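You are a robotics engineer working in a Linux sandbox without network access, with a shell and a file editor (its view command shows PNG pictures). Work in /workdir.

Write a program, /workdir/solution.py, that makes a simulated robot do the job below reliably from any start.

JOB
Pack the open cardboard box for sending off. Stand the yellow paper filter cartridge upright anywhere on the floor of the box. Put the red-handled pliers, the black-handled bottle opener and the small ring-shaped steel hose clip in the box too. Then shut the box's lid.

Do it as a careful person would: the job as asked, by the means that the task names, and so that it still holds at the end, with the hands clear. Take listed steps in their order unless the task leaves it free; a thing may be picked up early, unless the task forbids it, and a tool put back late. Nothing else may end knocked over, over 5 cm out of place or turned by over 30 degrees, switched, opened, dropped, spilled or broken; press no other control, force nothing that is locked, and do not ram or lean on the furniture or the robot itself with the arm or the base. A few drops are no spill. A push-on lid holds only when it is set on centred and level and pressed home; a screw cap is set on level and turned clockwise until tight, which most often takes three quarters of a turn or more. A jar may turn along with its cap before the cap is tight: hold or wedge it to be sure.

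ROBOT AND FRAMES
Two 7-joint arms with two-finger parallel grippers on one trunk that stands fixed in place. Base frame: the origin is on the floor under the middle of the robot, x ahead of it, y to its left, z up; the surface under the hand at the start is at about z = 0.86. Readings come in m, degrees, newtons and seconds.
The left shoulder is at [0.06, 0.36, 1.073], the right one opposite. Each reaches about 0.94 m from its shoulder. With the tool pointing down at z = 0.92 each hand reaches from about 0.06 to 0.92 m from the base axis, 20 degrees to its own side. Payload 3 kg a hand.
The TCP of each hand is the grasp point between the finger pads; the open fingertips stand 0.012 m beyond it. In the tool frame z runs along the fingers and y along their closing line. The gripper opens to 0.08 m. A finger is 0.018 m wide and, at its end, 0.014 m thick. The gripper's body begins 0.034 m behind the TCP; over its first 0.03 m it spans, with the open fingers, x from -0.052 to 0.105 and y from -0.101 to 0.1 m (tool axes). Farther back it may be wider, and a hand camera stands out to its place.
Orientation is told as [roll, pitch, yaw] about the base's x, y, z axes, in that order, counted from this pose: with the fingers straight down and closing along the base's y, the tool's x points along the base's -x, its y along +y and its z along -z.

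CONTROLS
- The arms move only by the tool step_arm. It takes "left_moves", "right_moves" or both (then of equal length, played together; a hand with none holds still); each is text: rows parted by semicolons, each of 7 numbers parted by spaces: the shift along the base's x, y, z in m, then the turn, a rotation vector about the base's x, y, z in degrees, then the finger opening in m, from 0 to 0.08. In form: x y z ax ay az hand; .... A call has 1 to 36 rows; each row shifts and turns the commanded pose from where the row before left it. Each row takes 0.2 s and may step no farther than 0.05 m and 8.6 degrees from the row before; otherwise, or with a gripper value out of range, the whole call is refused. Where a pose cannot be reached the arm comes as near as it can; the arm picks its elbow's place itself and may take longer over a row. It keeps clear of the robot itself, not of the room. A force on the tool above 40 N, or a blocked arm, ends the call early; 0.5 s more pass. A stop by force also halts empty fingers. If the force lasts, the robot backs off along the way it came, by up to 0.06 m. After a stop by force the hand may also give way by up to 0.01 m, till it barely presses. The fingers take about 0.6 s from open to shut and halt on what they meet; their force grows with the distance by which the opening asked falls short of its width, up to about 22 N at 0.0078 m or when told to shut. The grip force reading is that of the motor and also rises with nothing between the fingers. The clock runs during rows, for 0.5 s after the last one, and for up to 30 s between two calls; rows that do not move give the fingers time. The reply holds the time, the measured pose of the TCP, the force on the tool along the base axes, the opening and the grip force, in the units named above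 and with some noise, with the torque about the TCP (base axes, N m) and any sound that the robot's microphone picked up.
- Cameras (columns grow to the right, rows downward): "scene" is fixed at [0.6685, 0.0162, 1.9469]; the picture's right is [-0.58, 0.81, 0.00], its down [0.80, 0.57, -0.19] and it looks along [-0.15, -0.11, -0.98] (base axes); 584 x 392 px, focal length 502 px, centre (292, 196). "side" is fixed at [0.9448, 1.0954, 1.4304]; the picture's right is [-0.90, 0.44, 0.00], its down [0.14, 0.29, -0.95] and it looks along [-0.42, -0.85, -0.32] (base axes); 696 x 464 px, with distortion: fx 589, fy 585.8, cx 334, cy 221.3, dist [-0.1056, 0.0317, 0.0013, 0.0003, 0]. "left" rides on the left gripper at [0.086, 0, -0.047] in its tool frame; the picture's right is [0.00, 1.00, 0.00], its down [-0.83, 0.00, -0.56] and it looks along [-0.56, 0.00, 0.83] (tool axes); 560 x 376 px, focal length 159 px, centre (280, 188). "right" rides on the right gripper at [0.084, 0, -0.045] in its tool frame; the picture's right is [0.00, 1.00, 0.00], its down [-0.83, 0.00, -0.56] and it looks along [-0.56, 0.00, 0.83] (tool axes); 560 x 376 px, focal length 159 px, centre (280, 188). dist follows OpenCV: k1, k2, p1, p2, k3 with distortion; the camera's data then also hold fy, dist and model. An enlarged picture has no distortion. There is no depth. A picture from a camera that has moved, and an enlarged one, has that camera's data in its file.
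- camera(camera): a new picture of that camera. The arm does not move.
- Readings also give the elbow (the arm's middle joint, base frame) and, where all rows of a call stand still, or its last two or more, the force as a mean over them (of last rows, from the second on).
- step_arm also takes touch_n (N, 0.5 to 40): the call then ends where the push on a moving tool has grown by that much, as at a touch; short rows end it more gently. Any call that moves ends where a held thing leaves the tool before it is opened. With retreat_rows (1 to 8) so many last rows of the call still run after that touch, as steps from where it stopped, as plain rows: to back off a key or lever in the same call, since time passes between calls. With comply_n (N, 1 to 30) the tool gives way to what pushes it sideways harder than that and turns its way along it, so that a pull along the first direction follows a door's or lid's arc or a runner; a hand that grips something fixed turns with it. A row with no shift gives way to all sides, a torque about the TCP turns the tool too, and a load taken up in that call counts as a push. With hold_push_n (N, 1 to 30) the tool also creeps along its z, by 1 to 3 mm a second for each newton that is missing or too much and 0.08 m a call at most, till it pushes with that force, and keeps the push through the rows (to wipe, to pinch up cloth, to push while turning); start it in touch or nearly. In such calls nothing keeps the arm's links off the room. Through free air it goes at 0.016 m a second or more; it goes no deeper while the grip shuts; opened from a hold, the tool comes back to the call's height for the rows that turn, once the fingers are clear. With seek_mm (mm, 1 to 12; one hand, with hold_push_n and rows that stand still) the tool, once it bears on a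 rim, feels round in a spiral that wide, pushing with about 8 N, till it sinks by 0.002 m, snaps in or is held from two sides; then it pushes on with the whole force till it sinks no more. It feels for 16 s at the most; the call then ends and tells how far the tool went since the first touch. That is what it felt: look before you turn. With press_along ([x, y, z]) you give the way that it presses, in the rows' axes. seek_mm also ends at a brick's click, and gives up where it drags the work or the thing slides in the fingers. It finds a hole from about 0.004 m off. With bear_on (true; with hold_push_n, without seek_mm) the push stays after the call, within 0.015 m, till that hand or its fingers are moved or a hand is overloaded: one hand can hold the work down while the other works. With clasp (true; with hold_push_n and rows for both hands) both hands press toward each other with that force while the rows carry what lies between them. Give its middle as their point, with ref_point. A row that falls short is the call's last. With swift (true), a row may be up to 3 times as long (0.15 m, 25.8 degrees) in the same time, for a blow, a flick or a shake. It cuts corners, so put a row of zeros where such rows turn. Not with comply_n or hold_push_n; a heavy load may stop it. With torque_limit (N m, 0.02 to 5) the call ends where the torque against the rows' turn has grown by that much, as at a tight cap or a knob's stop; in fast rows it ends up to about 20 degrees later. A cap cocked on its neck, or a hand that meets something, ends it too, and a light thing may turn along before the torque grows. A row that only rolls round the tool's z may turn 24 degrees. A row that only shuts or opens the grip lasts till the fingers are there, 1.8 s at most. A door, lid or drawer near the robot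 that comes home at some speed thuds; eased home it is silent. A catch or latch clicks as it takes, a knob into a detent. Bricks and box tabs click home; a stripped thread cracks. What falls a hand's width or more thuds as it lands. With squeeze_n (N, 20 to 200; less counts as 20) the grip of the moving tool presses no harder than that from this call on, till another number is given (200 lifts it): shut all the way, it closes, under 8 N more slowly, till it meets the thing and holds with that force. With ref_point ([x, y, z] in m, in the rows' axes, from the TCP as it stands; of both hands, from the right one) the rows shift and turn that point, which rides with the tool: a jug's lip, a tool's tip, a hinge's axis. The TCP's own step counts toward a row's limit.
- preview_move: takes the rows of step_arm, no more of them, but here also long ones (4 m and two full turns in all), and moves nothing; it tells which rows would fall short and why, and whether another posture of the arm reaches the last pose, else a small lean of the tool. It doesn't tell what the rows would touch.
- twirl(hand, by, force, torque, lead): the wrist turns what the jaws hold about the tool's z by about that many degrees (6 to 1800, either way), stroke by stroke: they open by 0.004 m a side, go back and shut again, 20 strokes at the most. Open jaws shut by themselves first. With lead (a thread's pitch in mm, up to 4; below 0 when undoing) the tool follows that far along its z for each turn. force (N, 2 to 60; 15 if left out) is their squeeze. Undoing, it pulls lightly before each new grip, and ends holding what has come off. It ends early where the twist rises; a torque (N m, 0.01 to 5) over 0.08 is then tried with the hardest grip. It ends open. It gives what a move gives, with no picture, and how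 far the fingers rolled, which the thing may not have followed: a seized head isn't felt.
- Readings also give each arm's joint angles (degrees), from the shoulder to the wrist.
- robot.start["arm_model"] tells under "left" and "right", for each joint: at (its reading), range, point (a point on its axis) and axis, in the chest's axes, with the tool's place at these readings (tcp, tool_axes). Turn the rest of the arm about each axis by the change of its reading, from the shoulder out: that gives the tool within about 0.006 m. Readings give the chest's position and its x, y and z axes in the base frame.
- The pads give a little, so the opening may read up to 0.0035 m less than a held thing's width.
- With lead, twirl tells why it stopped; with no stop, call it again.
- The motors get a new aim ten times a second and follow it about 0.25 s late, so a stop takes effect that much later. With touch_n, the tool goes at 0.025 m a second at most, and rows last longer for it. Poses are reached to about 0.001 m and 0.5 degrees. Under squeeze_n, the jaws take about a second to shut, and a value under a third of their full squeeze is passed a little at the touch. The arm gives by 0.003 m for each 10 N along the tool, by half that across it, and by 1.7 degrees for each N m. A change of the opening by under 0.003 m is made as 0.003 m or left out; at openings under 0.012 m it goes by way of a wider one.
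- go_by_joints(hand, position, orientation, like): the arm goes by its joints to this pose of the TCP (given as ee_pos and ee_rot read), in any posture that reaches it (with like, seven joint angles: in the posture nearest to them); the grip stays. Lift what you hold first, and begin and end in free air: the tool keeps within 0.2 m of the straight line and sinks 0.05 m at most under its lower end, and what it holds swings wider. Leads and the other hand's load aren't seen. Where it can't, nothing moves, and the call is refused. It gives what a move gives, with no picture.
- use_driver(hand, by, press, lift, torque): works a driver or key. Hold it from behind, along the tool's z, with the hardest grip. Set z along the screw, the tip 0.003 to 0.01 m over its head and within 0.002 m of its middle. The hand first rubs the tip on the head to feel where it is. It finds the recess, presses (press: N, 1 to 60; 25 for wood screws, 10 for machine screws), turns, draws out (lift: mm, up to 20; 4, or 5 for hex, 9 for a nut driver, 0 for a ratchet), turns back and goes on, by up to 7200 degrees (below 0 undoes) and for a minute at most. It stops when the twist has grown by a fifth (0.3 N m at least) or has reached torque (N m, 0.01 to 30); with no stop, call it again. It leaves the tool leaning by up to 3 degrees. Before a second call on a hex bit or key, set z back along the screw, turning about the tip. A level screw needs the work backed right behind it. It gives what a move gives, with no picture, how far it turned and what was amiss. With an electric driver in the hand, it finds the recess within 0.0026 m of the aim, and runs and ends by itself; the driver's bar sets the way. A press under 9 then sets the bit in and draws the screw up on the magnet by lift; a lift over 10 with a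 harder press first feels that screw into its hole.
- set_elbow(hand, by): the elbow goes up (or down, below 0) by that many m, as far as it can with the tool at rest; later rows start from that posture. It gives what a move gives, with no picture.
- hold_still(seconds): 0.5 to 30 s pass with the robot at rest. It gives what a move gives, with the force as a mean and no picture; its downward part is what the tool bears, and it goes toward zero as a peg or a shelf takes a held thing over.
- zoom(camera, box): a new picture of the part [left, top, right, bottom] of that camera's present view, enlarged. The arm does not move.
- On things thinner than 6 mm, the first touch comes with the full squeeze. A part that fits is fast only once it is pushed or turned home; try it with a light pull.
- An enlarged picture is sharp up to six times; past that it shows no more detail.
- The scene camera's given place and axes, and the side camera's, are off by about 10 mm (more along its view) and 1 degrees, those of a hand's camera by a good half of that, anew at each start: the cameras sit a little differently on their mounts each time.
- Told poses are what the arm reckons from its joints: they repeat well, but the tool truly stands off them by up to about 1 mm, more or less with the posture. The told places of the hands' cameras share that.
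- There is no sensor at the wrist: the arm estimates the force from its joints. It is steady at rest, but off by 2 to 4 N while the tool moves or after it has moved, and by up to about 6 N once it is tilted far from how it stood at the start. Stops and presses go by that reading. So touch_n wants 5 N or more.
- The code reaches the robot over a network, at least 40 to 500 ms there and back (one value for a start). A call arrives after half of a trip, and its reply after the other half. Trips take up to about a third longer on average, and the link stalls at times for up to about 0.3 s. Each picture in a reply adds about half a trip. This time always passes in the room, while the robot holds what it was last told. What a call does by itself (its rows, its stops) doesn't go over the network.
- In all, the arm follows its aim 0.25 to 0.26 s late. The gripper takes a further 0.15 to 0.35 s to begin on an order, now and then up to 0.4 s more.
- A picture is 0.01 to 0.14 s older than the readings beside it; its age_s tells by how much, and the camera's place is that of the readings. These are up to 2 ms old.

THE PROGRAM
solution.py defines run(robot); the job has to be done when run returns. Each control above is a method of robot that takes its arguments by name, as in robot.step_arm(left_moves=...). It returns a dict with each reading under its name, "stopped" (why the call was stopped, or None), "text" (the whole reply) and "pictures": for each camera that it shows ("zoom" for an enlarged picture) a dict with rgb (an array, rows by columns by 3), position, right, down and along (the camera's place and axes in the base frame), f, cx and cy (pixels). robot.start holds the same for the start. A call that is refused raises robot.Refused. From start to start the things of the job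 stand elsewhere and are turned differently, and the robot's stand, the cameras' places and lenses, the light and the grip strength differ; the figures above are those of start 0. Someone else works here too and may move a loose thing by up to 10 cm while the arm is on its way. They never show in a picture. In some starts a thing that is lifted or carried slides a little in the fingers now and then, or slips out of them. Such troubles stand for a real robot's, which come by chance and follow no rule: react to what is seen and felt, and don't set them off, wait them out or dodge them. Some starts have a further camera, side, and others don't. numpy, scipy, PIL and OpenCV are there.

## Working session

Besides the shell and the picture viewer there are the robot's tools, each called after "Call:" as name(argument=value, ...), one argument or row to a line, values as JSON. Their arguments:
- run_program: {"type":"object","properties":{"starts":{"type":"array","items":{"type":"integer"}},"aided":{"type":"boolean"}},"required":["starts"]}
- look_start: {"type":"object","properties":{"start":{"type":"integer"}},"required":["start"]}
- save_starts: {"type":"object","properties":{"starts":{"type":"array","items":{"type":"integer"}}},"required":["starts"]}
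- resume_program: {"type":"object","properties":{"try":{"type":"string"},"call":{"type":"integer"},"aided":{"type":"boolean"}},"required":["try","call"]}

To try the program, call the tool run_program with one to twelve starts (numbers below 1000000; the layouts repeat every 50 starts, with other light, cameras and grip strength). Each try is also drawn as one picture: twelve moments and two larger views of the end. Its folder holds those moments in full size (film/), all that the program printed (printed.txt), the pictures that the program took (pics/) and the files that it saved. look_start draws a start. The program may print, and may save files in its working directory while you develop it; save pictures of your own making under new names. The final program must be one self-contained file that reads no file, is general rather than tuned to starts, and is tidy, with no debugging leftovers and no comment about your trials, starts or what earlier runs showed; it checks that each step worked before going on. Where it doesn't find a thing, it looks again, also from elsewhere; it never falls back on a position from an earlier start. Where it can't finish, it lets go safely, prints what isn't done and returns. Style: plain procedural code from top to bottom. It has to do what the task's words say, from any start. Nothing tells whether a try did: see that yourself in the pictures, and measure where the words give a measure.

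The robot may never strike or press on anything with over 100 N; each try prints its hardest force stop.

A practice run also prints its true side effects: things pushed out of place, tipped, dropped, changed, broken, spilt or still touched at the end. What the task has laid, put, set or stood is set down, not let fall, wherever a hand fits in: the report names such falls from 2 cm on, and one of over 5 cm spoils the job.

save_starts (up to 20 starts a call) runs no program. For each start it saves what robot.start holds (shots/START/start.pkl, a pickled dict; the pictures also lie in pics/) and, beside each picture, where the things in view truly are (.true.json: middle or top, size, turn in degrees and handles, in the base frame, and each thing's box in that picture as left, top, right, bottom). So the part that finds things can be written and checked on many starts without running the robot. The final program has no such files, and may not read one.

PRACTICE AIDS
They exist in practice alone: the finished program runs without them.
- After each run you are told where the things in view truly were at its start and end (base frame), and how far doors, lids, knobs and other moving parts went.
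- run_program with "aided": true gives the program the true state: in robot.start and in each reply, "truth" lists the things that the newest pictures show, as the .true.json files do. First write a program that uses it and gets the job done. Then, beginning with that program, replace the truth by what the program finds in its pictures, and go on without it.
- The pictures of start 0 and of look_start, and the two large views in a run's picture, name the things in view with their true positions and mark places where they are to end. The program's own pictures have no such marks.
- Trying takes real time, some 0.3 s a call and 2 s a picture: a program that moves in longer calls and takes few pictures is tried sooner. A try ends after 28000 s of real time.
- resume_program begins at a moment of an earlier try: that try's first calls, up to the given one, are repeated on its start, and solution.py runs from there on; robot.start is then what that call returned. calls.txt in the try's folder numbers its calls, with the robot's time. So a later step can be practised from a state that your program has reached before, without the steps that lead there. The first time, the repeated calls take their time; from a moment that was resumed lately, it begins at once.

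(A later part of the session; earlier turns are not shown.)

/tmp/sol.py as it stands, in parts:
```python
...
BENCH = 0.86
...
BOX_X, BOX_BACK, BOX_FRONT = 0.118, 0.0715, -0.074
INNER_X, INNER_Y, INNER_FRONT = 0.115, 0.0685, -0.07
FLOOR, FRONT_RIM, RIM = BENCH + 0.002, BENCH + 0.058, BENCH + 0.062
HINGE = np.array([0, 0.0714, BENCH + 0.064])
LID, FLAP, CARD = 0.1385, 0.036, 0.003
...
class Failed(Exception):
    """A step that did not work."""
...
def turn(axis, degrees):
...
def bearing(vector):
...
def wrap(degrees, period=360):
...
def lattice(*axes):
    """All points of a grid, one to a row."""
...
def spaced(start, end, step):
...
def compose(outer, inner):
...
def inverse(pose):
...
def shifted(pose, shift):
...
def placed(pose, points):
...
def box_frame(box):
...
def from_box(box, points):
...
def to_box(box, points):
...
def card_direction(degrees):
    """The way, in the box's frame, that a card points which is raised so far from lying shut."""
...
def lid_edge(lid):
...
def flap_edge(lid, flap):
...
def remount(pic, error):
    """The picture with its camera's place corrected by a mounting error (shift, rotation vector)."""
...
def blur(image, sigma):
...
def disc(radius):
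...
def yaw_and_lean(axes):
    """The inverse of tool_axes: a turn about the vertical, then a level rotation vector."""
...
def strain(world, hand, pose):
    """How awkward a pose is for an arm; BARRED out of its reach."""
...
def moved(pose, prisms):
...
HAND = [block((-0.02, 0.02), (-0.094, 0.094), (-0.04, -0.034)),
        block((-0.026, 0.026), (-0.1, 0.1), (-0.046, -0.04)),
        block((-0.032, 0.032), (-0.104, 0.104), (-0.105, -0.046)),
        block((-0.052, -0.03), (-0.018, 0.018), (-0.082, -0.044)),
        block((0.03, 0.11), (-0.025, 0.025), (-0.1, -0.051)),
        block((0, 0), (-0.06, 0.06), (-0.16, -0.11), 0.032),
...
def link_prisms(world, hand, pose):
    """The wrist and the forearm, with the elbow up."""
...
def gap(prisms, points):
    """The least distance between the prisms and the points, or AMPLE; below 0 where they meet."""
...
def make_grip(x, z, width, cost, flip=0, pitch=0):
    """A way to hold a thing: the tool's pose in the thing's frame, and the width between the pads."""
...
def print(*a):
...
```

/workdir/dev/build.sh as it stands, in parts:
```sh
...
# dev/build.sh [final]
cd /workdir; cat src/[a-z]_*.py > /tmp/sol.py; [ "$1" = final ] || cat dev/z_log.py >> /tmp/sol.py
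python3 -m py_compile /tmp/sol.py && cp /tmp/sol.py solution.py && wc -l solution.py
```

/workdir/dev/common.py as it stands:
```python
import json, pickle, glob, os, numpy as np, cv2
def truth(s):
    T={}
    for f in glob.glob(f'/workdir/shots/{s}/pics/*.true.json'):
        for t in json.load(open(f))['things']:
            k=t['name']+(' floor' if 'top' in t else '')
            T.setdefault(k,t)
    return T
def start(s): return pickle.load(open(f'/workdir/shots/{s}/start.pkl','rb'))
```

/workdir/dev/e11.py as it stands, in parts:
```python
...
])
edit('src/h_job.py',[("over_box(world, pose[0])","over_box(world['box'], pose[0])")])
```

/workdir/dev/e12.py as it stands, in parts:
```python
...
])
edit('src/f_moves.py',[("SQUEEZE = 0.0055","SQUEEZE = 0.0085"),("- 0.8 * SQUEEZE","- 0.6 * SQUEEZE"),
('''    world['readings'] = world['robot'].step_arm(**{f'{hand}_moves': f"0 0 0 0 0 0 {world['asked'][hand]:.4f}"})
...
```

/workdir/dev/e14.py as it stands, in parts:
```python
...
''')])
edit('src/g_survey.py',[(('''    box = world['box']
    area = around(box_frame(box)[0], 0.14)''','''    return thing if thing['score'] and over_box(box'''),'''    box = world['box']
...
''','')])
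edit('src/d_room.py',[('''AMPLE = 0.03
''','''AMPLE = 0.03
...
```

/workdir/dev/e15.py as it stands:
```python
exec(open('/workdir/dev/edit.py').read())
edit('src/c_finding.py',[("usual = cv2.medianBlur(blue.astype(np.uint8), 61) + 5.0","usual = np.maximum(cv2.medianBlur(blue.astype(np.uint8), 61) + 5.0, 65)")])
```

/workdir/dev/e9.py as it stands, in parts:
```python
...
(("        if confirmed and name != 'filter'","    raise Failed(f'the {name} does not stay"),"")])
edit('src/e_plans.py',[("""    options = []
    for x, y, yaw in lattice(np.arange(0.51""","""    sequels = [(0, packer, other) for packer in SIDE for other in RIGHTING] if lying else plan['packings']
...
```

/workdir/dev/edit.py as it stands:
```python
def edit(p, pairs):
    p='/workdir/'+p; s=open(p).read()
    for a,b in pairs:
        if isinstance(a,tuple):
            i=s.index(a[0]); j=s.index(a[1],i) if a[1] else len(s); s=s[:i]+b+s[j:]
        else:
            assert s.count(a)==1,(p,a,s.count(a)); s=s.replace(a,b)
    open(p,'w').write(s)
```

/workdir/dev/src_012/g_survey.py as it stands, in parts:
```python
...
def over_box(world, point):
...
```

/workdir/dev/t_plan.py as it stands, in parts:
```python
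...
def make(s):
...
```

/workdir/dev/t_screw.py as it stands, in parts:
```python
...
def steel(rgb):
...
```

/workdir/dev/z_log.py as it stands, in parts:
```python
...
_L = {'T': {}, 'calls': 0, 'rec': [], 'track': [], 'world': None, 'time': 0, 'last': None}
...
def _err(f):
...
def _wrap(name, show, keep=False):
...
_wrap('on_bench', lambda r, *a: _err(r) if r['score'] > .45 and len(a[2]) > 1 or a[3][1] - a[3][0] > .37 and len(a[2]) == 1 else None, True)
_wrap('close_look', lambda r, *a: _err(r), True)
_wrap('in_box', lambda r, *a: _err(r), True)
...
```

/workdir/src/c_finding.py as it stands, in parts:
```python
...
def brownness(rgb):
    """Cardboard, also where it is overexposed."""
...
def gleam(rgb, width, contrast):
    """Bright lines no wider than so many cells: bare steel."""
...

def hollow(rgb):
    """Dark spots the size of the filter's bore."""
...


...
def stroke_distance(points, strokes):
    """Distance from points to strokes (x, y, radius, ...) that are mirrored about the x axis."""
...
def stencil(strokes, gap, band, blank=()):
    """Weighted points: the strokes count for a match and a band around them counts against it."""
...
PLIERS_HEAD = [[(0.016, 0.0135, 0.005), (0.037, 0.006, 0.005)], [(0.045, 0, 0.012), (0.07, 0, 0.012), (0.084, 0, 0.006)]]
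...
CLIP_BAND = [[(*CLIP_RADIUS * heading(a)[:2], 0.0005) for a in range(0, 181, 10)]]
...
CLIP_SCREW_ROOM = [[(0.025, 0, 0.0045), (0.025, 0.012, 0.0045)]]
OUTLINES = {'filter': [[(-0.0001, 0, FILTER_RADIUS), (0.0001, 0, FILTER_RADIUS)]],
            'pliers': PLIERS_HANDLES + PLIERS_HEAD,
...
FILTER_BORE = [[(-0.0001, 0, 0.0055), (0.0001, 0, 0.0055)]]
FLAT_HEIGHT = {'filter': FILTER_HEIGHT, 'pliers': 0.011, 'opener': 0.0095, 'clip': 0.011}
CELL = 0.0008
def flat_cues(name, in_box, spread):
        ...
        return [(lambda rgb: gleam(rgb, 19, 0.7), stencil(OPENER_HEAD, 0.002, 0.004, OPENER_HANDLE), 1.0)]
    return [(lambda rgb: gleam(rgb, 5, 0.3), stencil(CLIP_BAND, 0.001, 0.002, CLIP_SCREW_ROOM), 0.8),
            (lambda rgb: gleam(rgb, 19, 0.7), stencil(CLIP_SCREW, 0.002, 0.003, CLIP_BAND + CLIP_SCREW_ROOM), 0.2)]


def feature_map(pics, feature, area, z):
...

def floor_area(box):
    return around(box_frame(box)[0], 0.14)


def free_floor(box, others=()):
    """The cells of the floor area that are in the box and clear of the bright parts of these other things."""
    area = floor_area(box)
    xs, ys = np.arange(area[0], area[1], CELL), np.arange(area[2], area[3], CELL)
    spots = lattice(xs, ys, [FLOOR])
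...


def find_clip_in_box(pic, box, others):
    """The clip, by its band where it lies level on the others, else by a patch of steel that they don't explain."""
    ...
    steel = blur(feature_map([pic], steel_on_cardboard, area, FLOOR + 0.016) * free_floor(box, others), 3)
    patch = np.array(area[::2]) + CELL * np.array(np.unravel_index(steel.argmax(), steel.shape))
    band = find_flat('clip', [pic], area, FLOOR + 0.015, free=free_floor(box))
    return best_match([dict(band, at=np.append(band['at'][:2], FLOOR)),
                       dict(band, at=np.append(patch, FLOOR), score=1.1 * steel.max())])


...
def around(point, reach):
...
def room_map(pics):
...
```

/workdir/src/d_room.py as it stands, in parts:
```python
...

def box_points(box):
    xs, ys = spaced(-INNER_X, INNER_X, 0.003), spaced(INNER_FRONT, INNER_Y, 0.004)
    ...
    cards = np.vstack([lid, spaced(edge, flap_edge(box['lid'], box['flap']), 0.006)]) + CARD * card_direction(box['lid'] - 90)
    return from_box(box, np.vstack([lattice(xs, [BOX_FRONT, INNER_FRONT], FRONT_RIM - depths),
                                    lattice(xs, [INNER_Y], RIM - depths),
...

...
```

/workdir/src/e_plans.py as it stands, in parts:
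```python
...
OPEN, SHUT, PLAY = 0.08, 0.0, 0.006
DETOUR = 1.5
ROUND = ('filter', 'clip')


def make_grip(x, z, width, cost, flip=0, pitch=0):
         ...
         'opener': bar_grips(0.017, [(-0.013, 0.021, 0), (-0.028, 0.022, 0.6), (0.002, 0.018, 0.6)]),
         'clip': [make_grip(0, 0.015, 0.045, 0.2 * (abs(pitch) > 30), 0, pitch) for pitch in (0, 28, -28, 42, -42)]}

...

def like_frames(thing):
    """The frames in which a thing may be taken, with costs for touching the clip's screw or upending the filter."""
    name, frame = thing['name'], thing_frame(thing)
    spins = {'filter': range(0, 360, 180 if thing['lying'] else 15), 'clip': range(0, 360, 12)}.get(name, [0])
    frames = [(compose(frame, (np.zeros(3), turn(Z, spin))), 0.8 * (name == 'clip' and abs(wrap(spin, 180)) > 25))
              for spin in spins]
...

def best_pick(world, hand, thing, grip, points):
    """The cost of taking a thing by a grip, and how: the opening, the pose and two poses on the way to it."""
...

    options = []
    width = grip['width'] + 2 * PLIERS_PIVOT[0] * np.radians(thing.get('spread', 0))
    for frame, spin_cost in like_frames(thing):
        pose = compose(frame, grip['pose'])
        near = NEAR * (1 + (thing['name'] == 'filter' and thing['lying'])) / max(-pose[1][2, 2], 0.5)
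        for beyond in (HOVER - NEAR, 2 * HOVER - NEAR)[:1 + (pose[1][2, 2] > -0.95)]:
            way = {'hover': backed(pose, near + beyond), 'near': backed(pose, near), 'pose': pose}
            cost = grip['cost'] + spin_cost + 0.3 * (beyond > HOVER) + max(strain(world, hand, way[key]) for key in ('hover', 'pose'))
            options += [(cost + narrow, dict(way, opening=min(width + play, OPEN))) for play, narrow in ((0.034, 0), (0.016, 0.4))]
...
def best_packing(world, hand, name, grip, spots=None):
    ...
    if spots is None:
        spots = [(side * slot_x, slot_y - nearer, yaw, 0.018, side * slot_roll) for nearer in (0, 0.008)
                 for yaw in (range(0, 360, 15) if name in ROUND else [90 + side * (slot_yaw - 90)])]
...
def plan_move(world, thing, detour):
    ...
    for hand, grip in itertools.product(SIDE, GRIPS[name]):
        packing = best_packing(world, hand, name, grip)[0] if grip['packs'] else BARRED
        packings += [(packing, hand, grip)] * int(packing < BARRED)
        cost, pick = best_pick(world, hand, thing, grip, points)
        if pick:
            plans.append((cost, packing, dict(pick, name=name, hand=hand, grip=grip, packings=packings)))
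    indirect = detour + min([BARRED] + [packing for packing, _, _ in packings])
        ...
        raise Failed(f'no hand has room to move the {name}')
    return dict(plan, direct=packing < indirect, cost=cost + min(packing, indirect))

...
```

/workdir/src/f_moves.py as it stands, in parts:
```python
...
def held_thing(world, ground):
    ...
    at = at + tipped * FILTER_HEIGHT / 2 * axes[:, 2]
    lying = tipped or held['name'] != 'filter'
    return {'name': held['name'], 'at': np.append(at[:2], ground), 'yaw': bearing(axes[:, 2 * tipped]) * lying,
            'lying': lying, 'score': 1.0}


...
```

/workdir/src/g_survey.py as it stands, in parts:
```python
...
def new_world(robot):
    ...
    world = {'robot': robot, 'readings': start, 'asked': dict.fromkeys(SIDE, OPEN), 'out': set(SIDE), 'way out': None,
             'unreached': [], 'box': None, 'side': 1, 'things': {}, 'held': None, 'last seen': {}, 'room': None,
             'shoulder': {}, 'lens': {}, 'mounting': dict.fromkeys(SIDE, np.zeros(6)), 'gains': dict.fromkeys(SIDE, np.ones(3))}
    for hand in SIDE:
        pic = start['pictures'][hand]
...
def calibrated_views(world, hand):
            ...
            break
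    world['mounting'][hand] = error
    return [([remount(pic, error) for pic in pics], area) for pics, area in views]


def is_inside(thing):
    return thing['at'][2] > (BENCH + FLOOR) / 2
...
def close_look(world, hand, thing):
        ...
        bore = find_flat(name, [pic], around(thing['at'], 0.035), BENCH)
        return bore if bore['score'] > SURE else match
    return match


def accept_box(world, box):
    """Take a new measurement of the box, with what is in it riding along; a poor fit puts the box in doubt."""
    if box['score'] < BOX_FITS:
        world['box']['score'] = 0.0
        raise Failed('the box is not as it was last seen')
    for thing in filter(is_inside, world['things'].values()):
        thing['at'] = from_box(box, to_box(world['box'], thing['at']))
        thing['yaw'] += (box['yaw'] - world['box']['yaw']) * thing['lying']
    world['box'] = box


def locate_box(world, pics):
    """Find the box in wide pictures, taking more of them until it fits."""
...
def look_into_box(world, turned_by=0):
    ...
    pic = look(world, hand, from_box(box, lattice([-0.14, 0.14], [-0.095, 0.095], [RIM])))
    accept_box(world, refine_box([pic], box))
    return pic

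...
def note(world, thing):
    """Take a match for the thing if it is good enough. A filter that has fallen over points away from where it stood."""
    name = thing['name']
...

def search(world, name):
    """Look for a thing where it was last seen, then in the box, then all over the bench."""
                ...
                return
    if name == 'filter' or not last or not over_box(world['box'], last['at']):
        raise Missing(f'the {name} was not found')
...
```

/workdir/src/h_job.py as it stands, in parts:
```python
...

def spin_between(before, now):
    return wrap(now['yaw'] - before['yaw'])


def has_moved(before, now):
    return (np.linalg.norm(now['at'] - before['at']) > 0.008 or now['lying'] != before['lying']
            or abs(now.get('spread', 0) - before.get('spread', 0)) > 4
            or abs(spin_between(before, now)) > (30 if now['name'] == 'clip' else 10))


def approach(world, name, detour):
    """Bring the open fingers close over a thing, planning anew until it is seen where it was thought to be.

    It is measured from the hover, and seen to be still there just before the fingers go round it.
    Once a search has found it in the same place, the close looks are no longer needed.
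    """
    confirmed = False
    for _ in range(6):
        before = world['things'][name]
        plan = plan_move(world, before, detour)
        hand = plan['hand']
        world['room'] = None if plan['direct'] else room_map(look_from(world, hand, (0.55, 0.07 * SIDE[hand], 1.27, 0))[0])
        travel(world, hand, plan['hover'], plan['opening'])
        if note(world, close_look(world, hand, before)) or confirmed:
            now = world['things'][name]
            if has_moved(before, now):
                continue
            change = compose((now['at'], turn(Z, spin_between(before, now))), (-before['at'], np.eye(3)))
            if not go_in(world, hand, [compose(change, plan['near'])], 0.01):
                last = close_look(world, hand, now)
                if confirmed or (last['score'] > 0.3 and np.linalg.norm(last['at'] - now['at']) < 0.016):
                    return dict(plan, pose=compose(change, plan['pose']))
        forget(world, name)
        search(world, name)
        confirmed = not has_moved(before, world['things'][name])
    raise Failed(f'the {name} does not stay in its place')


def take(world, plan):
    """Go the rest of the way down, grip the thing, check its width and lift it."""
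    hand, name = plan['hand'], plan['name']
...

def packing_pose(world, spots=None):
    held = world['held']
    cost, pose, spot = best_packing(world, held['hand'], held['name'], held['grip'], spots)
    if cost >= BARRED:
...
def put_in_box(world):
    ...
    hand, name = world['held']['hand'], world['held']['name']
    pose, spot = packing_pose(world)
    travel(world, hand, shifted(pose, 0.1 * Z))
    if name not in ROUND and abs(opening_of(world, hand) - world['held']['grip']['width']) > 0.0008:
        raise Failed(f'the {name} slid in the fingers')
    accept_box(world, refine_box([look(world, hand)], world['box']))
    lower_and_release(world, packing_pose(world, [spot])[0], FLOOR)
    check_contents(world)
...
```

```bash
cd /workdir; cp -r src dev/src_015; cat > dev/e16.py <<'E'
exec(open('/workdir/dev/edit.py').read())
edit('src/d_room.py',[
(('def box_points(box):','    return from_box(box, np.vstack([lattice(xs, [BOX_FRONT'),'''def lid_section(lid, flap):
    reach = np.append(np.arange(0, 0.03, 0.002), spaced(0.03, LID, 0.008))
    return np.vstack([HINGE + reach[:, None] * card_direction(lid), spaced(lid_edge(lid), flap_edge(lid, flap), 0.006)])


def box_points(box):
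    """Points on the walls, and on both faces of the lid with a margin for the doubt about its angle."""
    xs, ys = spaced(-INNER_X, INNER_X, 0.003), spaced(INNER_FRONT, INNER_Y, 0.004)
    depths = np.array([0, 0.006, 0.014, 0.024, 0.036, 0.05])
    cards = np.vstack([lid_section(box['lid'], box['flap']) + 0.004 * card_direction(box['lid'] - 90),
                       lid_section(box['lid'] + 3, box['flap'])[15:]])
''')])
edit('src/e_plans.py',[
('''    spins = {'filter': range(0, 360, 180 if thing['lying'] else 15), 'clip': range(0, 360, 12)}.get(name, [0])
''','''    spins = [0] if name not in ROUND else range(0, 360, 180 if has_fallen(thing) else 15)
'''),
('''def like_frames(thing):''','''def has_fallen(thing):
    """Whether the filter lies on its side, or the clip stands on its edge."""
    return thing['lying'] == (thing['name'] == 'filter')


def like_frames(thing):'''),
("0.8 * (name == 'clip' and abs(wrap(spin, 180)) > 25))","0.8 * (name == 'clip' and abs(wrap(spin, 180)) > 20))"),
(('def best_pick(','    options = []\n    width = grip'),'''def pick_gap(world, hand, pick, points):
    """The room that the arm has on its way down to a grip; the search ends where it has none."""
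    shifts = np.vstack([spaced(np.zeros(3), pick['hover'][0] - pick['pose'][0], 0.015),
                        pick['hover'][0] - pick['pose'][0] + np.outer([0.03, 0.06, 0.1, 0.14], Z)])
    least = AMPLE
    for shift in shifts:
        least = min(least, arm_gap(world, hand, shifted(pick['pose'], shift), pick['opening'], points))
        if least < 0.001:
            break
    return least


def best_pick(world, hand, thing, grip, points):
    """The cost of taking a thing by a grip, and how: the opening, the pose and two poses on the way to it."""
    def extra(pick):
        least = pick_gap(world, hand, pick, points)
        return 3 * crowding(least, 0.015) if least > 0.003 else BARRED

'''),
('''        packing = best_packing(world, hand, name, grip)[0] if grip['packs'] else BARRED
''','''        packing, _, spot = best_packing(world, hand, name, grip) if grip['packs'] else (BARRED, None, None)
'''),
("dict(pick, name=name, hand=hand, grip=grip, packings=packings)","dict(pick, hand=hand, grip=grip, spot=spot)"),
("    return dict(plan, direct=packing < indirect, cost=cost + min(packing, indirect))",
"    return dict(plan, name=name, lying=thing['lying'], packings=packings, direct=packing < indirect,\n                cost=cost + min(packing, indirect))"),
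])
edit('src/f_moves.py',[
('''    lying = tipped or held['name'] != 'filter'
    return {'name': held['name'], 'at': np.append(at[:2], ground), 'yaw': bearing(axes[:, 2 * tipped]) * lying,
            'lying': lying, 'score': 1.0}
''','''    yaw, lying = (bearing(axes[:, 2]) * tipped, tipped) if held['name'] == 'filter' else (bearing(axes[:, 0]), held['lying'])
    return {'name': held['name'], 'at': np.append(at[:2], ground), 'yaw': yaw, 'lying': lying, 'score': 1.0}
''')])
edit('src/c_finding.py',[
('''OUTLINES = {''','''CLIP_ON_EDGE = [[(0, 0, 0.005), (0, 0.011, 0.005)]]
OUTLINES = {'''),
("'clip': 0.011}","'clip': 0.011, 'clip on edge': 0.034}"),
('''    return [(lambda rgb: gleam(rgb, 5, 0.3), stencil(CLIP_BAND''','''    if name == 'clip on edge':
        return [(steel_on_bench, stencil(CLIP_ON_EDGE, 0.003, 0.004), 1.0)]
    return [(lambda rgb: gleam(rgb, 5, 0.3), stencil(CLIP_BAND'''),
('''def hollow(rgb):''','''def steel_on_bench(rgb):
    return gleam(rgb, 25, 0.7) * (1 - brownness(rgb))


def hollow(rgb):'''),
('''def floor_area(box):''','''def area_points(area, z):
    """The points of the area's cells, by rows and columns as in a view from above."""
    xs, ys = np.arange(area[0], area[1], CELL), np.arange(area[2], area[3], CELL)
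    return lattice(xs, ys, [z]).reshape(len(xs), len(ys), 3)


def fresh_steel(pics, earlier, area, box):
    """The place and the strength of the largest gleam outside the box that earlier pictures from this place lack."""
    now, before = (feature_map(view, steel_on_bench, area, BENCH + 0.025) for view in (pics, earlier))
    spots = area_points(area, BENCH)
    fresh = blur(np.maximum(now - cv2.dilate(before, disc(2)), 0) * ~over_box(box, spots, -0.015), 5)
    return spots.reshape(-1, 3)[fresh.argmax()], fresh.max()


def floor_area(box):'''),
(('''    area = floor_area(box)
    xs, ys''','def find_clip_in_box'),'''    spots = area_points(floor_area(box), FLOOR)
    free = over_box(box, spots, 0.003)
    for thing in others:
        bright = {'pliers': PLIERS_HEAD, 'opener': OUTLINES['opener']}.get(thing['name'], ())
        free &= stroke_distance(placed(inverse(thing_frame(thing)), spots.reshape(-1, 3)), bright).reshape(free.shape) > 0.006
    return free


'''),
('''    patch = np.array(area[::2]) + CELL * np.array(np.unravel_index(steel.argmax(), steel.shape))
''','''    patch = area_points(area, FLOOR).reshape(-1, 3)[steel.argmax()]
'''),
("at=np.append(patch, FLOOR)","at=patch"),
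])
edit('src/g_survey.py',[
("'last seen': {}, 'room': None,\n","'last seen': {}, 'room': None,\n             'first views': {},\n"),
('''    world['mounting'][hand] = error
    return [([remount(pic, error) for pic in pics], area) for pics, area in views]
''','''    world['mounting'][hand] = error
    views = [([remount(pic, error) for pic in pics], area) for pics, area in views]
    world['first views'].update({(hand, station): pics for station, (pics, _) in zip(STATIONS, views)})
    return views
'''),
('''        return bore if bore['score'] > SURE else match
    return match
''','''        return bore if bore['score'] > SURE else match
    return thing if name == 'clip' and has_fallen(thing) and match['score'] < LIKELY[name] else match


def clip_from_above(world, hand, spot):
    """The best match for the clip, flat or on edge, from straight above a spot of the bench."""
    go_and_face(world, hand, spot, 0, 0, 0.25)
    pic = look(world, hand, corners(around(spot, 0.07)))
    flat = on_bench(world, 'clip', [pic], around(spot, 0.07))
    if flat['score'] > LIKELY['clip']:
        return flat
    return dict(find_flat('clip on edge', [pic], around(spot, 0.04), BENCH), name='clip', lying=False)
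'''),
('''def locate_box(world, pics):''','''def recheck_box(world, pic):
    """Measure the box's place in one picture. If it has been pushed away, its lid may have turned too."""
    box = refine_box([pic], world['box'])
    pushed = np.linalg.norm(box_frame(box)[0] - box_frame(world['box'])[0]) > 0.012
    accept_box(world, dict(box, score=0.0) if pushed else box)


def locate_box(world, pics):'''),
("    accept_box(world, refine_box([pic], box))\n","    recheck_box(world, pic)\n"),
('''A filter that has fallen over points away from where it stood."""''','''A filter that has fallen over points away from where it stood."""'''),
(('def search(world, name):','''    if name == 'filter' or not last or'''),'''def found_near(world, name, spot):
    hand, area = nearest_hand(world, spot), around(spot, 0.19)
    go_and_face(world, hand, np.append(spot[:2], BENCH), 0, 25, 0.35)
    return note(world, on_bench(world, name, [look(world, hand, corners(area))], area))


def found_in_box(world, name):
    return any(note(world, in_box(world, name, look_into_box(world, turned_by))) for turned_by in (0, 60))


def found_on_bench(world, name):
    """Look from all stations. A clip that doesn't lie flat shows as a gleam that wasn't there at first."""
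    for hand, station in [*itertools.product(SIDE, STATIONS), *itertools.product(SIDE, MORE_STATIONS)]:
        with contextlib.suppress(Failed):
            pics, area = look_from(world, hand, station)
            if note(world, on_bench(world, name, pics[1:], area)):
                return True
            if name == 'clip' and station in STATIONS:
                spot, strength = fresh_steel(pics[1:], world['first views'][hand, station][1:], area, world['box'])
                if strength > 0.3 and note(world, clip_from_above(world, hand, spot)):
                    return True
    return False


def search(world, name):
    """Look for a thing where it was last seen, then all over the bench and in the box."""
    last = world['last seen'].get(name)
    if last and found_near(world, name, last['at']):
        return
    if last and over_box(world['box'], last['at'], -0.03) and found_in_box(world, name):
        return
    if found_on_bench(world, name) or found_in_box(world, name):
        return
'''),
])
edit('src/h_job.py',[
(('def spin_between','def take('),'''def spin_between(before, now):
    """How far a thing has turned, where that matters to the fingers."""
    return wrap(now['yaw'] - before['yaw']) * (now['name'] not in ROUND or has_fallen(now))


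def has_moved(before, now):
    return (np.linalg.norm(now['at'] - before['at']) > 0.008 or now['lying'] != before['lying']
            or abs(now.get('spread', 0) - before.get('spread', 0)) > 4 or abs(spin_between(before, now)) > 10)


def approach(world, name, detour):
    """Bring the open fingers close over a thing, planning anew until it is seen where it was thought to be.

    It is measured from the hover, and seen to be still there just before the fingers go round it.
    Once a search has found it in the same place, the close looks are no longer needed.
    """
    confirmed = False
    for _ in range(6):
        before = world['things'][name]
        plan = plan_move(world, before, detour)
        hand = plan['hand']
        world['room'] = None if plan['direct'] else room_map(look_from(world, hand, (0.55, 0.07 * SIDE[hand], 1.27, 0))[0])
        travel(world, hand, plan['hover'], plan['opening'])
        if note(world, close_look(world, hand, before)) or confirmed:
            now = world['things'][name]
            change = compose((now['at'], turn(Z, spin_between(before, now))), (-before['at'], np.eye(3)))
            plan.update({key: compose(change, plan[key]) for key in ('hover', 'near', 'pose')})
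            if has_moved(before, now) or pick_gap(world, hand, plan, obstacles(world, name)) < 0.002:
                continue
            if not go_in(world, hand, [plan['hover'], plan['near']], 0.01):
                last = close_look(world, hand, now)
                if confirmed or (last['score'] > 0.3 and np.linalg.norm(last['at'] - now['at']) < 0.016):
                    return plan
        forget(world, name)
        search(world, name)
        confirmed = not has_moved(before, world['things'][name])
    raise Failed(f'the {name} does not stay in its place')


'''),
("def packing_pose(world, spots=None):","def packing_pose(world, spot):"),
("held['name'], held['grip'], spots)","held['name'], held['grip'], [spot])"),
("pose, spot = packing_pose(world)\n","pose, spot = packing_pose(world, world['held']['spot'])\n"),
("    accept_box(world, refine_box([look(world, hand)], world['box']))\n","    recheck_box(world, look(world, hand))\n"),
("packing_pose(world, [spot])[0]","packing_pose(world, spot)[0]"),
])
edit('dev/z_log.py',[("_wrap('close_look',","_wrap('fresh_steel', lambda r, *a: '%s %.2f true %s' % (np.round(r[0], 3), r[1], _L['T'].get('clip', {}).get('centre')))\n_wrap('clip_from_above', lambda r, *a: _err(r) + ' lying %s yaw %.0f' % (r['lying'], r['yaw']), True)\n_wrap('close_look',")])
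E
python3 dev/e16.py; dev/build.sh; cat dev/t_plan.py; cat dev/build.sh
```

```text
1789 solution.py
import glob,time,sys
for f in sorted(glob.glob('/workdir/src/[a-e]_*.py')): exec(open(f).read())
exec(open('/workdir/dev/common.py').read())
np.set_printoptions(precision=3,suppress=True,linewidth=170)
NM={'new filter element':'filter','pliers':'pliers','bottle opener':'opener','hose clip':'clip'}
def mine(n,t):
    off={'pliers':[0,.008,0],'clip':[.0005,.0055,0]}.get(n,[0,0,0])
    c=np.array(t['centre'])+turn(Z,t['yaw'])@off; c[2]=BENCH
    return dict(name=n,at=c,yaw=t['yaw']-(90 if n=='clip' else 0),lying=n!='filter')
def make(s):
    T=truth(s); f=T['cardboard box floor']
    return dict(box=dict(x=f['top'][0],y=f['top'][1],yaw=f['yaw'],lid=130.1,flap=59),things={n:mine(n,T[N]) for N,n in NM.items()},unreached=[],
      shoulder={'left':np.array([.06,.36,1.073]),'right':np.array([.06,-.36,1.073])})
def room(W):
    sh=(len(np.arange(*SHARED_AREA[:2],ROOM_CELL)),len(np.arange(*SHARED_AREA[2:],ROOM_CELL))); b=np.ones(sh,np.uint8)
    P=obstacles(W).T; c=np.clip(np.round((P[:,:2]-SHARED_AREA[::2])/ROOM_CELL).astype(int),0,np.array(sh)-1); b[tuple(c.T)]=0
    b[:40]=0; b[235:]=0; b[:,[0,-1]]=0
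    cv2.fillConvexPoly(b,np.round((from_box(W['box'],[[-.12,-.07,0],[.12,-.07,0],[.12,.07,0],[-.12,.07,0]])[:,:2]-SHARED_AREA[::2])/ROOM_CELL).astype(int)[:,::-1],0)
    W['room']=cv2.distanceTransform(b,cv2.DIST_L2,5)*ROOM_CELL
if __name__=='__main__':
  for s in map(int,sys.argv[1:]):
    try: W=make(s)
    except KeyError as e: print(s,'missing',e); continue
    t0=time.time(); W['side']=choose_side(W); o=['%+d'%W['side']]
    try:
      for n in HEIGHT:
        for k in range(3):
            p=plan_move(W,W['things'][n],1.5*3**k); pitch=np.linalg.norm(yaw_and_lean(p['pose'][1])[1])
            tag='%s%s%s'%(p['hand'][0],'%.0f'%pitch if pitch>1 else '','' if p['grip']['cost']<.35 else '*')
            if p['direct']:
                c,pose,spot=best_packing(W,p['hand'],n,p['grip']); fr=compose(pose,inverse(p['grip']['pose']))
                W['things'][n]=dict(W['things'][n],at=np.r_[fr[0][:2],FLOOR],yaw=bearing(fr[1][:,0])); o.append('%s %s %.1f+%.1f|'%(n[0].upper(),tag,p['cost']-c,c)); break
            room(W); c,pose=best_set_down(W,p); fr=compose(pose,inverse(p['grip']['pose']))
            W['things'][n]=dict(W['things'][n],at=fr[0],yaw=bearing(fr[1][:,0])); o.append('via %s %.1f'%(tag,c))
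    except Exception as e: o.append('FAIL %r'%e)
    print(s,' '.join(o),'%.0fs'%(time.time()-t0),flush=True)
#!/bin/bash
# dev/build.sh [final]
cd /workdir; cat src/[a-z]_*.py > /tmp/sol.py; [ "$1" = final ] || cat dev/z_log.py >> /tmp/sol.py
python3 -m py_compile /tmp/sol.py && cp /tmp/sol.py solution.py && wc -l solution.py
```

```bash
cd /workdir; sed -i "s/180 if has_fallen(thing) else 15)/180 if has_fallen(thing) else 12)/; s/abs(wrap(spin, 180)) > 20/abs(wrap(spin, 180)) > 25/" src/e_plans.py; export OMP_NUM_THREADS=1; (python3 dev/t_plan.py $(seq 0 14) > /tmp/a.txt & python3 dev/t_plan.py $(seq 15 29) > /tmp/b.txt; wait); cat /tmp/a.txt /tmp/b.txt
```

```text
0 +1 F r25 0.4+0.0| P l 0.0+1.3| O r 0.1+1.7| C r 0.9+0.6| 24s
1 +1 F r 0.0+0.3| via l 1.6 P r 0.1+1.4| O r 0.0+1.7| C r 0.0+0.5| 14s
2 -1 F r25 0.3+0.0| via l 1.3 P r 0.0+1.3| via l 1.8 O r 0.1+1.6| C l 0.1+3.9| 36s
3 -1 F r25 0.3+0.0| via l 1.3 P r 0.0+1.3| via l 1.6 O r 0.0+1.6| C r28* 0.4+0.4| 23s
4 -1 F r 0.0+0.3| P l 0.0+1.3| O l 0.0+1.8| C l 0.0+0.7| 27s
5 +1 F r 0.0+0.3| via l 1.4 P r 0.0+1.3| O r 0.0+1.5| C r 1.2+0.5| 18s
6 +1 F r 0.0+0.3| via l 1.6 P r 0.0+1.3| via l 1.6 O r 0.0+1.5| C r 0.0+0.5| 18s
7 -1 F r 0.0+0.3| via l 1.4 P r 0.0+1.2| via l 1.7 O r 0.0+1.6| via l 0.5 C r 0.0+0.5| 27s
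8 +1 F r25 0.3+0.0| P l 0.1+1.9| via l 2.0 O r 0.0+2.0| C r 0.0+1.7| 26s
9 -1 via l38* 0.8 F r25 0.3+0.1| via l 1.4 P r 0.1+1.2| via l 1.7 O r 0.0+1.5| via l28* 2.4 C r 0.0+2.0| 39s
10 +1 F l 0.0+0.3| P l 0.0+1.4| O l 0.0+1.9| C l 0.0+0.9| 22s
11 -1 F r 0.0+0.3| P l 0.0+1.3| O l 0.0+1.8| C l28* 1.1+1.2| 18s
12 +1 F r25 0.3+0.1| P l 0.1+2.6| via l28* 2.4 O r 0.1+1.7| FAIL Failed('no hand has room to move the clip') 25s
13 -1 F r25 0.4+0.1| via r 3.0 P r 0.3+1.7| via l 1.8 O r 0.1+1.5| C r 0.0+1.8| 19s
14 -1 F r25 0.3+0.1| via l 1.4 P r 0.1+1.2| O l 0.0+1.9| C r 0.0+0.5| 14s
15 +1 F r25 0.3+0.1| P l 0.2+2.2| via l 2.1 O r 0.0+1.7| C r 0.1+1.7| 24s
16 +1 F r 0.0+0.3| via l 1.5 P r 0.0+1.4| via l 1.9 O r 0.0+1.8| C r 1.2+0.5| 18s
17 -1 F r25 0.3+0.0| P r 0.0+3.1| via l 1.9 O r 0.0+1.8| C r 0.0+3.5| 25s
18 -1 F l25 0.8+0.6| P l 0.0+1.5| O l 0.0+2.0| FAIL Failed('no hand has room to move the clip') 30s
19 -1 F r25 0.3+0.0| via l 1.4 P r 0.0+1.3| O l 0.4+1.8| C r 0.0+2.2| 30s
20 -1 F r 0.0+0.3| P l 0.1+2.0| O l 0.2+2.1| C r 0.0+0.5| 23s
21 -1 F r25 0.4+0.0| P l 0.0+1.3| O l 0.0+1.6| C l 0.0+0.5| 27s
22 -1 F r25 0.6+0.0| P r 0.1+1.4| via l 1.7 O r 0.0+1.6| C r28* 0.4+2.5| 25s
23 +1 F r25 0.3+0.0| P r 0.0+1.3| via l 1.6 O r 0.0+1.6| C r28* 0.4+1.2| 25s
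24 -1 F r 0.0+0.3| P r 0.0+1.3| O l 0.0+1.8| C r 0.0+0.5| 24s
25 -1 F r25 0.4+0.0| P l 0.0+1.4| O l 0.0+1.6| C l 0.0+0.8| 19s
26 -1 F r25 0.3+0.0| via l 1.4 P r 0.0+1.3| via l 1.6 O r 0.0+1.6| C r28* 0.7+1.1| 21s
27 -1 F r25 0.3+0.1| P r 0.1+1.2| via l 1.6 O r 0.0+1.6| C r 0.0+1.9| 18s
28 -1 F r25 0.3+0.0| via l 1.3 P r 0.0+1.3| O r 0.0+1.6| C l 0.3+0.9| 20s
29 -1 F r 0.0+0.3| via l 1.6 P r 0.0+1.6| O r 0.2+1.6| C r 0.0+0.5| 16s
```

```bash
cd /workdir; cat > dev/t_under.py <<'E'
import sys; A=sys.argv[1:]; sys.argv=sys.argv[:1]
exec(open('/workdir/dev/t_plan.py').read())
for s in map(int,A):
    W=make(s); th=W['things']['clip']; W['things']={'clip':th}; P=obstacles(W,'clip'); print(s,to_box(W['box'],th['at']),W['box']['yaw'])
    for pitch in (28,31,-28,42,-42):
        g=make_grip(0,.015,.045,0,0,pitch); res=[]
        for h in SIDE:
            for fr,sc in like_frames(th):
                pose=compose(fr,g['pose']); st=strain(W,h,pose)
                if st<BARRED:
                    body=moved(pose,HAND)
                    res.append((round(1e3*arm_gap(W,h,pose,.079,P),1),h,sc,round(st,1),round(wrap(yaw_and_lean(pose[1])[0]-W['box']['yaw'])),[round(1e3*gap([p],P)) for p in body+link_prisms(W,h,pose)]))
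        res.sort(reverse=True); print('  ',pitch,res[:2])
E
python3 dev/t_under.py 12 18 16 5
```

```text
12 [0.056 0.149 0.86 ] 89.0
   28 [(np.float64(-21.8), 'right', 0.8, np.float64(0.1), 91, [30, 30, 29, 30, -22, 21, 6, 7, 30]), (np.float64(-21.8), 'left', 0.8, np.float64(0.1), 91, [30, 30, 29, 30, -22, 21, 6, 7, 30])]
   31 [(np.float64(-21.6), 'right', 0.0, np.float64(0.2), 127, [23, 14, -8, 30, -22, -12, 0, -3, 30]), (np.float64(-21.6), 'left', 0.0, np.float64(0.0), 127, [23, 14, -8, 30, -22, -12, 0, -3, 30])]
   -28 [(np.float64(6.2), 'right', 0.8, np.float64(0.1), -89, [30, 30, 29, 16, 30, 21, 6, 7, 30]), (np.float64(6.2), 'left', 0.8, np.float64(0.1), -89, [30, 30, 29, 16, 30, 21, 6, 7, 30])]
   42 [(np.float64(-19.5), 'right', 0.8, np.float64(0.0), 19, [-3, -3, -17, 30, -19, 2, 1, 12, 27]), (np.float64(-19.7), 'left', 0.0, np.float64(0.0), 151, [3, -2, -18, 30, -20, -19, -5, -20, 30])]
   -42 [(np.float64(-17.8), 'right', 0.8, np.float64(0.4), -149, [4, 0, -4, 18, 30, 10, 8, 20, 30]), (np.float64(-17.8), 'right', 0.8, np.float64(0.3), -137, [19, 17, 10, 22, 30, 19, 16, 26, 30])]
18 [0.097 0.144 0.86 ] 36.0
   28 [(np.float64(-20.1), 'left', 0.8, np.float64(0.0), -88, [30, 28, -20, -6, 0, 1, -10, -17, -20]), (np.float64(-20.9), 'right', 0.8, np.float64(0.4), -4, [-3, -3, -21, 30, -15, 4, -9, -20, -21])]
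   31 [(np.float64(-21.2), 'left', 0.8, np.float64(0.0), -88, [30, 27, -21, -7, -2, 4, -8, -13, -16]), (np.float64(-21.7), 'left', 0.8, np.float64(0.0), -100, [30, 25, -22, -7, -4, -3, -9, -17, -19])]
   -28 [(np.float64(2.0), 'left', 0.8, np.float64(0.0), -88, [30, 30, 24, 13, 30, 16, 2, 8, 30]), (np.float64(1.2), 'left', 0.8, np.float64(0.0), -100, [30, 30, 24, 12, 30, 16, 1, 5, 30])]
   42 [(np.float64(-20.2), 'left', 0.8, np.float64(0.1), 8, [-1, 1, 0, 30, -20, 30, 18, 30, -16]), (np.float64(-20.7), 'left', 0.8, np.float64(0.2), 20, [14, 14, 14, 30, -21, 30, 21, 30, -12])]
   -42 [(np.float64(-17.8), 'right', 0.8, np.float64(0.5), -100, [30, 30, 30, 29, 30, 30, 30, 30, 30]), (np.float64(-17.8), 'right', 0.8, np.float64(0.3), -88, [30, 30, 30, 30, 30, 30, 30, 30, 29])]
16 [-0.197  0.083  0.86 ] -88.0
   28 [(30.0, 'right', 0.0, np.float64(0.2), 132, [30, 30, 30, 30, 30, 30, 30, 30, 30]), (30.0, 'right', 0.0, np.float64(0.0), 144, [30, 30, 30, 30, 30, 30, 30, 30, 30])]
   31 [(np.float64(28.9), 'right', 0.0, np.float64(0.3), 132, [30, 30, 30, 30, 30, 30, 30, 30, 30]), (np.float64(28.9), 'right', 0.0, np.float64(0.1), 144, [30, 30, 30, 30, 30, 30, 30, 30, 30])]
   -28 [(np.float64(11.2), 'right', 0.8, np.float64(0.7), -60, [30, 30, 18, 30, 30, 30, 30, 30, 30]), (np.float64(11.2), 'right', 0.8, np.float64(0.4), 12, [30, 30, 30, 30, 30, 30, 30, 30, 30])]
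   42 [(np.float64(15.8), 'right', 0.8, np.float64(0.0), -144, [30, 27, 26, 30, 30, 30, 30, 30, 30]), (np.float64(15.8), 'right', 0.8, np.float64(0.0), -156, [30, 30, 30, 30, 30, 30, 30, 30, 30])]
   -42 [(np.float64(-17.8), 'right', 0.8, np.float64(0.4), 12, [30, 30, 30, 30, 30, 30, 30, 30, 30]), (np.float64(-17.8), 'right', 0.8, np.float64(0.2), 24, [30, 30, 30, 30, 30, 30, 30, 30, 30])]
5 [-0.209  0.02   0.86 ] -104.0
   28 [(30.0, 'right', 0.8, np.float64(0.2), 147, [30, 30, 30, 30, 30, 30, 30, 30, 30]), (30.0, 'right', 0.8, np.float64(0.1), 159, [30, 30, 30, 30, 30, 30, 30, 30, 30])]
   31 [(np.float64(28.9), 'right', 0.8, np.float64(0.3), 147, [30, 30, 30, 30, 30, 30, 30, 30, 30]), (np.float64(28.9), 'right', 0.8, np.float64(0.2), 159, [30, 30, 30, 30, 30, 30, 30, 30, 30])]
   -28 [(np.float64(11.2), 'right', 0.8, np.float64(0.6), -45, [29, 26, 19, 30, 30, 30, 30, 30, 30]), (np.float64(11.2), 'right', 0.8, np.float64(0.4), 27, [30, 30, 30, 30, 30, 30, 30, 30, 30])]
   42 [(np.float64(15.8), 'right', 0.8, np.float64(0.4), 171, [30, 30, 30, 30, 30, 30, 30, 30, 30]), (np.float64(15.8), 'right', 0.8, np.float64(0.2), -177, [30, 30, 30, 30, 30, 30, 30, 30, 30])]
   -42 [(np.float64(-17.8), 'right', 0.8, np.float64(0.4), 27, [30, 30, 30, 30, 30, 30, 30, 30, 30]), (np.float64(-17.8), 'right', 0.8, np.float64(0.3), 39, [30, 30, 30, 30, 30, 30, 30, 30, 30])]
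```

```bash
cd /workdir; cat > dev/e17.py <<'E'
exec(open('/workdir/dev/edit.py').read())
edit('src/e_plans.py',[
(("        near = NEAR * (1 + (thing['name']","            cost = grip['cost'] + spin_cost"),'''        for flatten, beyond in APPROACHES[:1 if pose[1][2, 2] < -0.95 else None]:
            back = -pose[1][:, 2] * [flatten, flatten, 1]
            back /= np.linalg.norm(back)
            near = NEAR * (1 + (thing['name'] == 'filter' and thing['lying'])) / max(back[2], 0.5)
            way = {'hover': shifted(pose, (near + beyond) * back), 'near': shifted(pose, near * back), 'pose': pose}
'''),
("0.3 * (beyond > HOVER) + max(strain","0.3 * flatten * (beyond > HOVER) + max(strain"),
('''DETOUR = 1.5
''','''DETOUR = 1.5
# Ways in to a grip: how much flatter than the tool's axis, and from how far. A leaning hand can pass under the lid.
APPROACHES = [(1, 0.035), (1, 0.105), (2, 0.105)]
'''),
("for pitch in (0, 28, -28, 42, -42)]}","for pitch in (0, 28, -28, 31, -31, 42, -42)]}"),
("for nearer in (0, 0.008)","for nearer in (0, stray / 2)"),
])
E
python3 dev/e17.py; sed -n '/^def best_pick/,/^def best_packing/p' src/e_plans.py; export OMP_NUM_THREADS=1; (python3 dev/t_plan.py 12 9 2 17 & python3 dev/t_plan.py 18 22 13 8; wait)
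cat > dev/t_deep.py <<'E'
import sys; A=sys.argv[1:]; sys.argv=sys.argv[:1]
exec(open('/workdir/dev/t_plan.py').read())
for s in map(int,A):
    W=make(s); W['side']=-1; b=W['box']; o=[]
    for n in ('filter','pliers','opener'):
        x,y,yaw=SLOTS[n][:3]; W['things'][n]=dict(W['things'][n],at=from_box(b,[-x,y,FLOOR]),yaw=b['yaw']+180-yaw)
    for q in ([0,.1],[.06,.125]):
        W['things']['clip']=dict(W['things']['clip'],at=from_box(b,q+[BENCH])); b['lid']=100.5
        try: p=plan_move(W,W['things']['clip'],1.5); o.append('%s %s %.1f'%(p['hand'],p['direct'],p['cost']))
        except Failed: o.append('FAIL')
    print(s,b['yaw'],o,flush=True)
E
(python3 dev/t_deep.py 0 2 4 6 8 10 12 & python3 dev/t_deep.py 14 15 17 18 3 7 9; wait)
```

```text
def best_pick(world, hand, thing, grip, points):
    """The cost of taking a thing by a grip, and how: the opening, the pose and two poses on the way to it."""
    def extra(pick):
        least = pick_gap(world, hand, pick, points)
        return 3 * crowding(least, 0.015) if least > 0.003 else BARRED

    options = []
    width = grip['width'] + 2 * PLIERS_PIVOT[0] * np.radians(thing.get('spread', 0))
    for frame, spin_cost in like_frames(thing):
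        pose = compose(frame, grip['pose'])
        for flatten, beyond in APPROACHES[:1 if pose[1][2, 2] < -0.95 else None]:
            back = -pose[1][:, 2] * [flatten, flatten, 1]
            back /= np.linalg.norm(back)
            near = NEAR * (1 + (thing['name'] == 'filter' and thing['lying'])) / max(back[2], 0.5)
            way = {'hover': shifted(pose, (near + beyond) * back), 'near': shifted(pose, near * back), 'pose': pose}
            cost = grip['cost'] + spin_cost + 0.3 * flatten * (beyond > HOVER) + max(strain(world, hand, way[key]) for key in ('hover', 'pose'))
            options += [(cost + narrow, dict(way, opening=min(width + play, OPEN))) for play, narrow in ((0.034, 0), (0.016, 0.4))]
    return cheapest(options, extra)


def best_packing(world, hand, name, grip, spots=None):
12 +1 F r25 0.3+0.1| P l 0.1+2.6| via l28* 2.4 O r 0.1+1.7| via r28* 7.5 C r28* 0.4+3.3| 32s
18 -1 F l25 0.8+0.6| P l 0.0+1.5| O l 0.0+2.0| via l31* 1.9 C r 0.0+0.7| 39s
22 -1 F r25 0.6+0.0| P r 0.1+1.4| via l 1.7 O r 0.0+1.6| C r28* 0.4+2.5| 24s
9 -1 via l38* 0.8 F r25 0.3+0.1| via l 1.4 P r 0.1+1.2| via l 1.7 O r 0.0+1.5| via l28* 1.1 C r 0.0+0.6| 42s
13 -1 F r25 0.4+0.1| via r 3.0 P r 0.3+1.7| via l 1.8 O r 0.1+1.5| C r 0.0+1.8| 24s
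2 -1 F r25 0.3+0.0| via l 1.3 P r 0.0+1.3| via l 1.8 O r 0.1+1.6| C l 0.1+3.9| 35s
8 +1 F r25 0.3+0.0| P l 0.1+1.9| via l 2.0 O r 0.0+2.0| C r 0.0+0.6| 29s
17 -1 F r25 0.3+0.0| P r 0.0+3.1| via l 1.9 O r 0.0+1.8| C r 0.0+3.5| 22s
0 -143.0 ['FAIL', 'FAIL']
14 -163.0 ['FAIL', 'FAIL']
2 94.0 ['FAIL', 'FAIL']
15 107.0 ['left False 50.6', 'right False 48.0']
4 -73.0 ['FAIL', 'FAIL']
17 56.0 ['left False 36.6', 'left False 35.0']
6 -104.0 ['FAIL', 'FAIL']
8 113.0 ['right False 16.2', 'right False 14.5']
18 36.0 ['left False 37.1', 'left False 34.8']
3 149.0 ['FAIL', 'FAIL']
10 -179.0 ['FAIL', 'right False 4.1']
7 -4.0 ['left False 7.5', 'left False 6.1']
12 89.0 ['right False 9.3', 'left True 6.4']
9 15.0 ['left False 5.8', 'right True 3.3']
```

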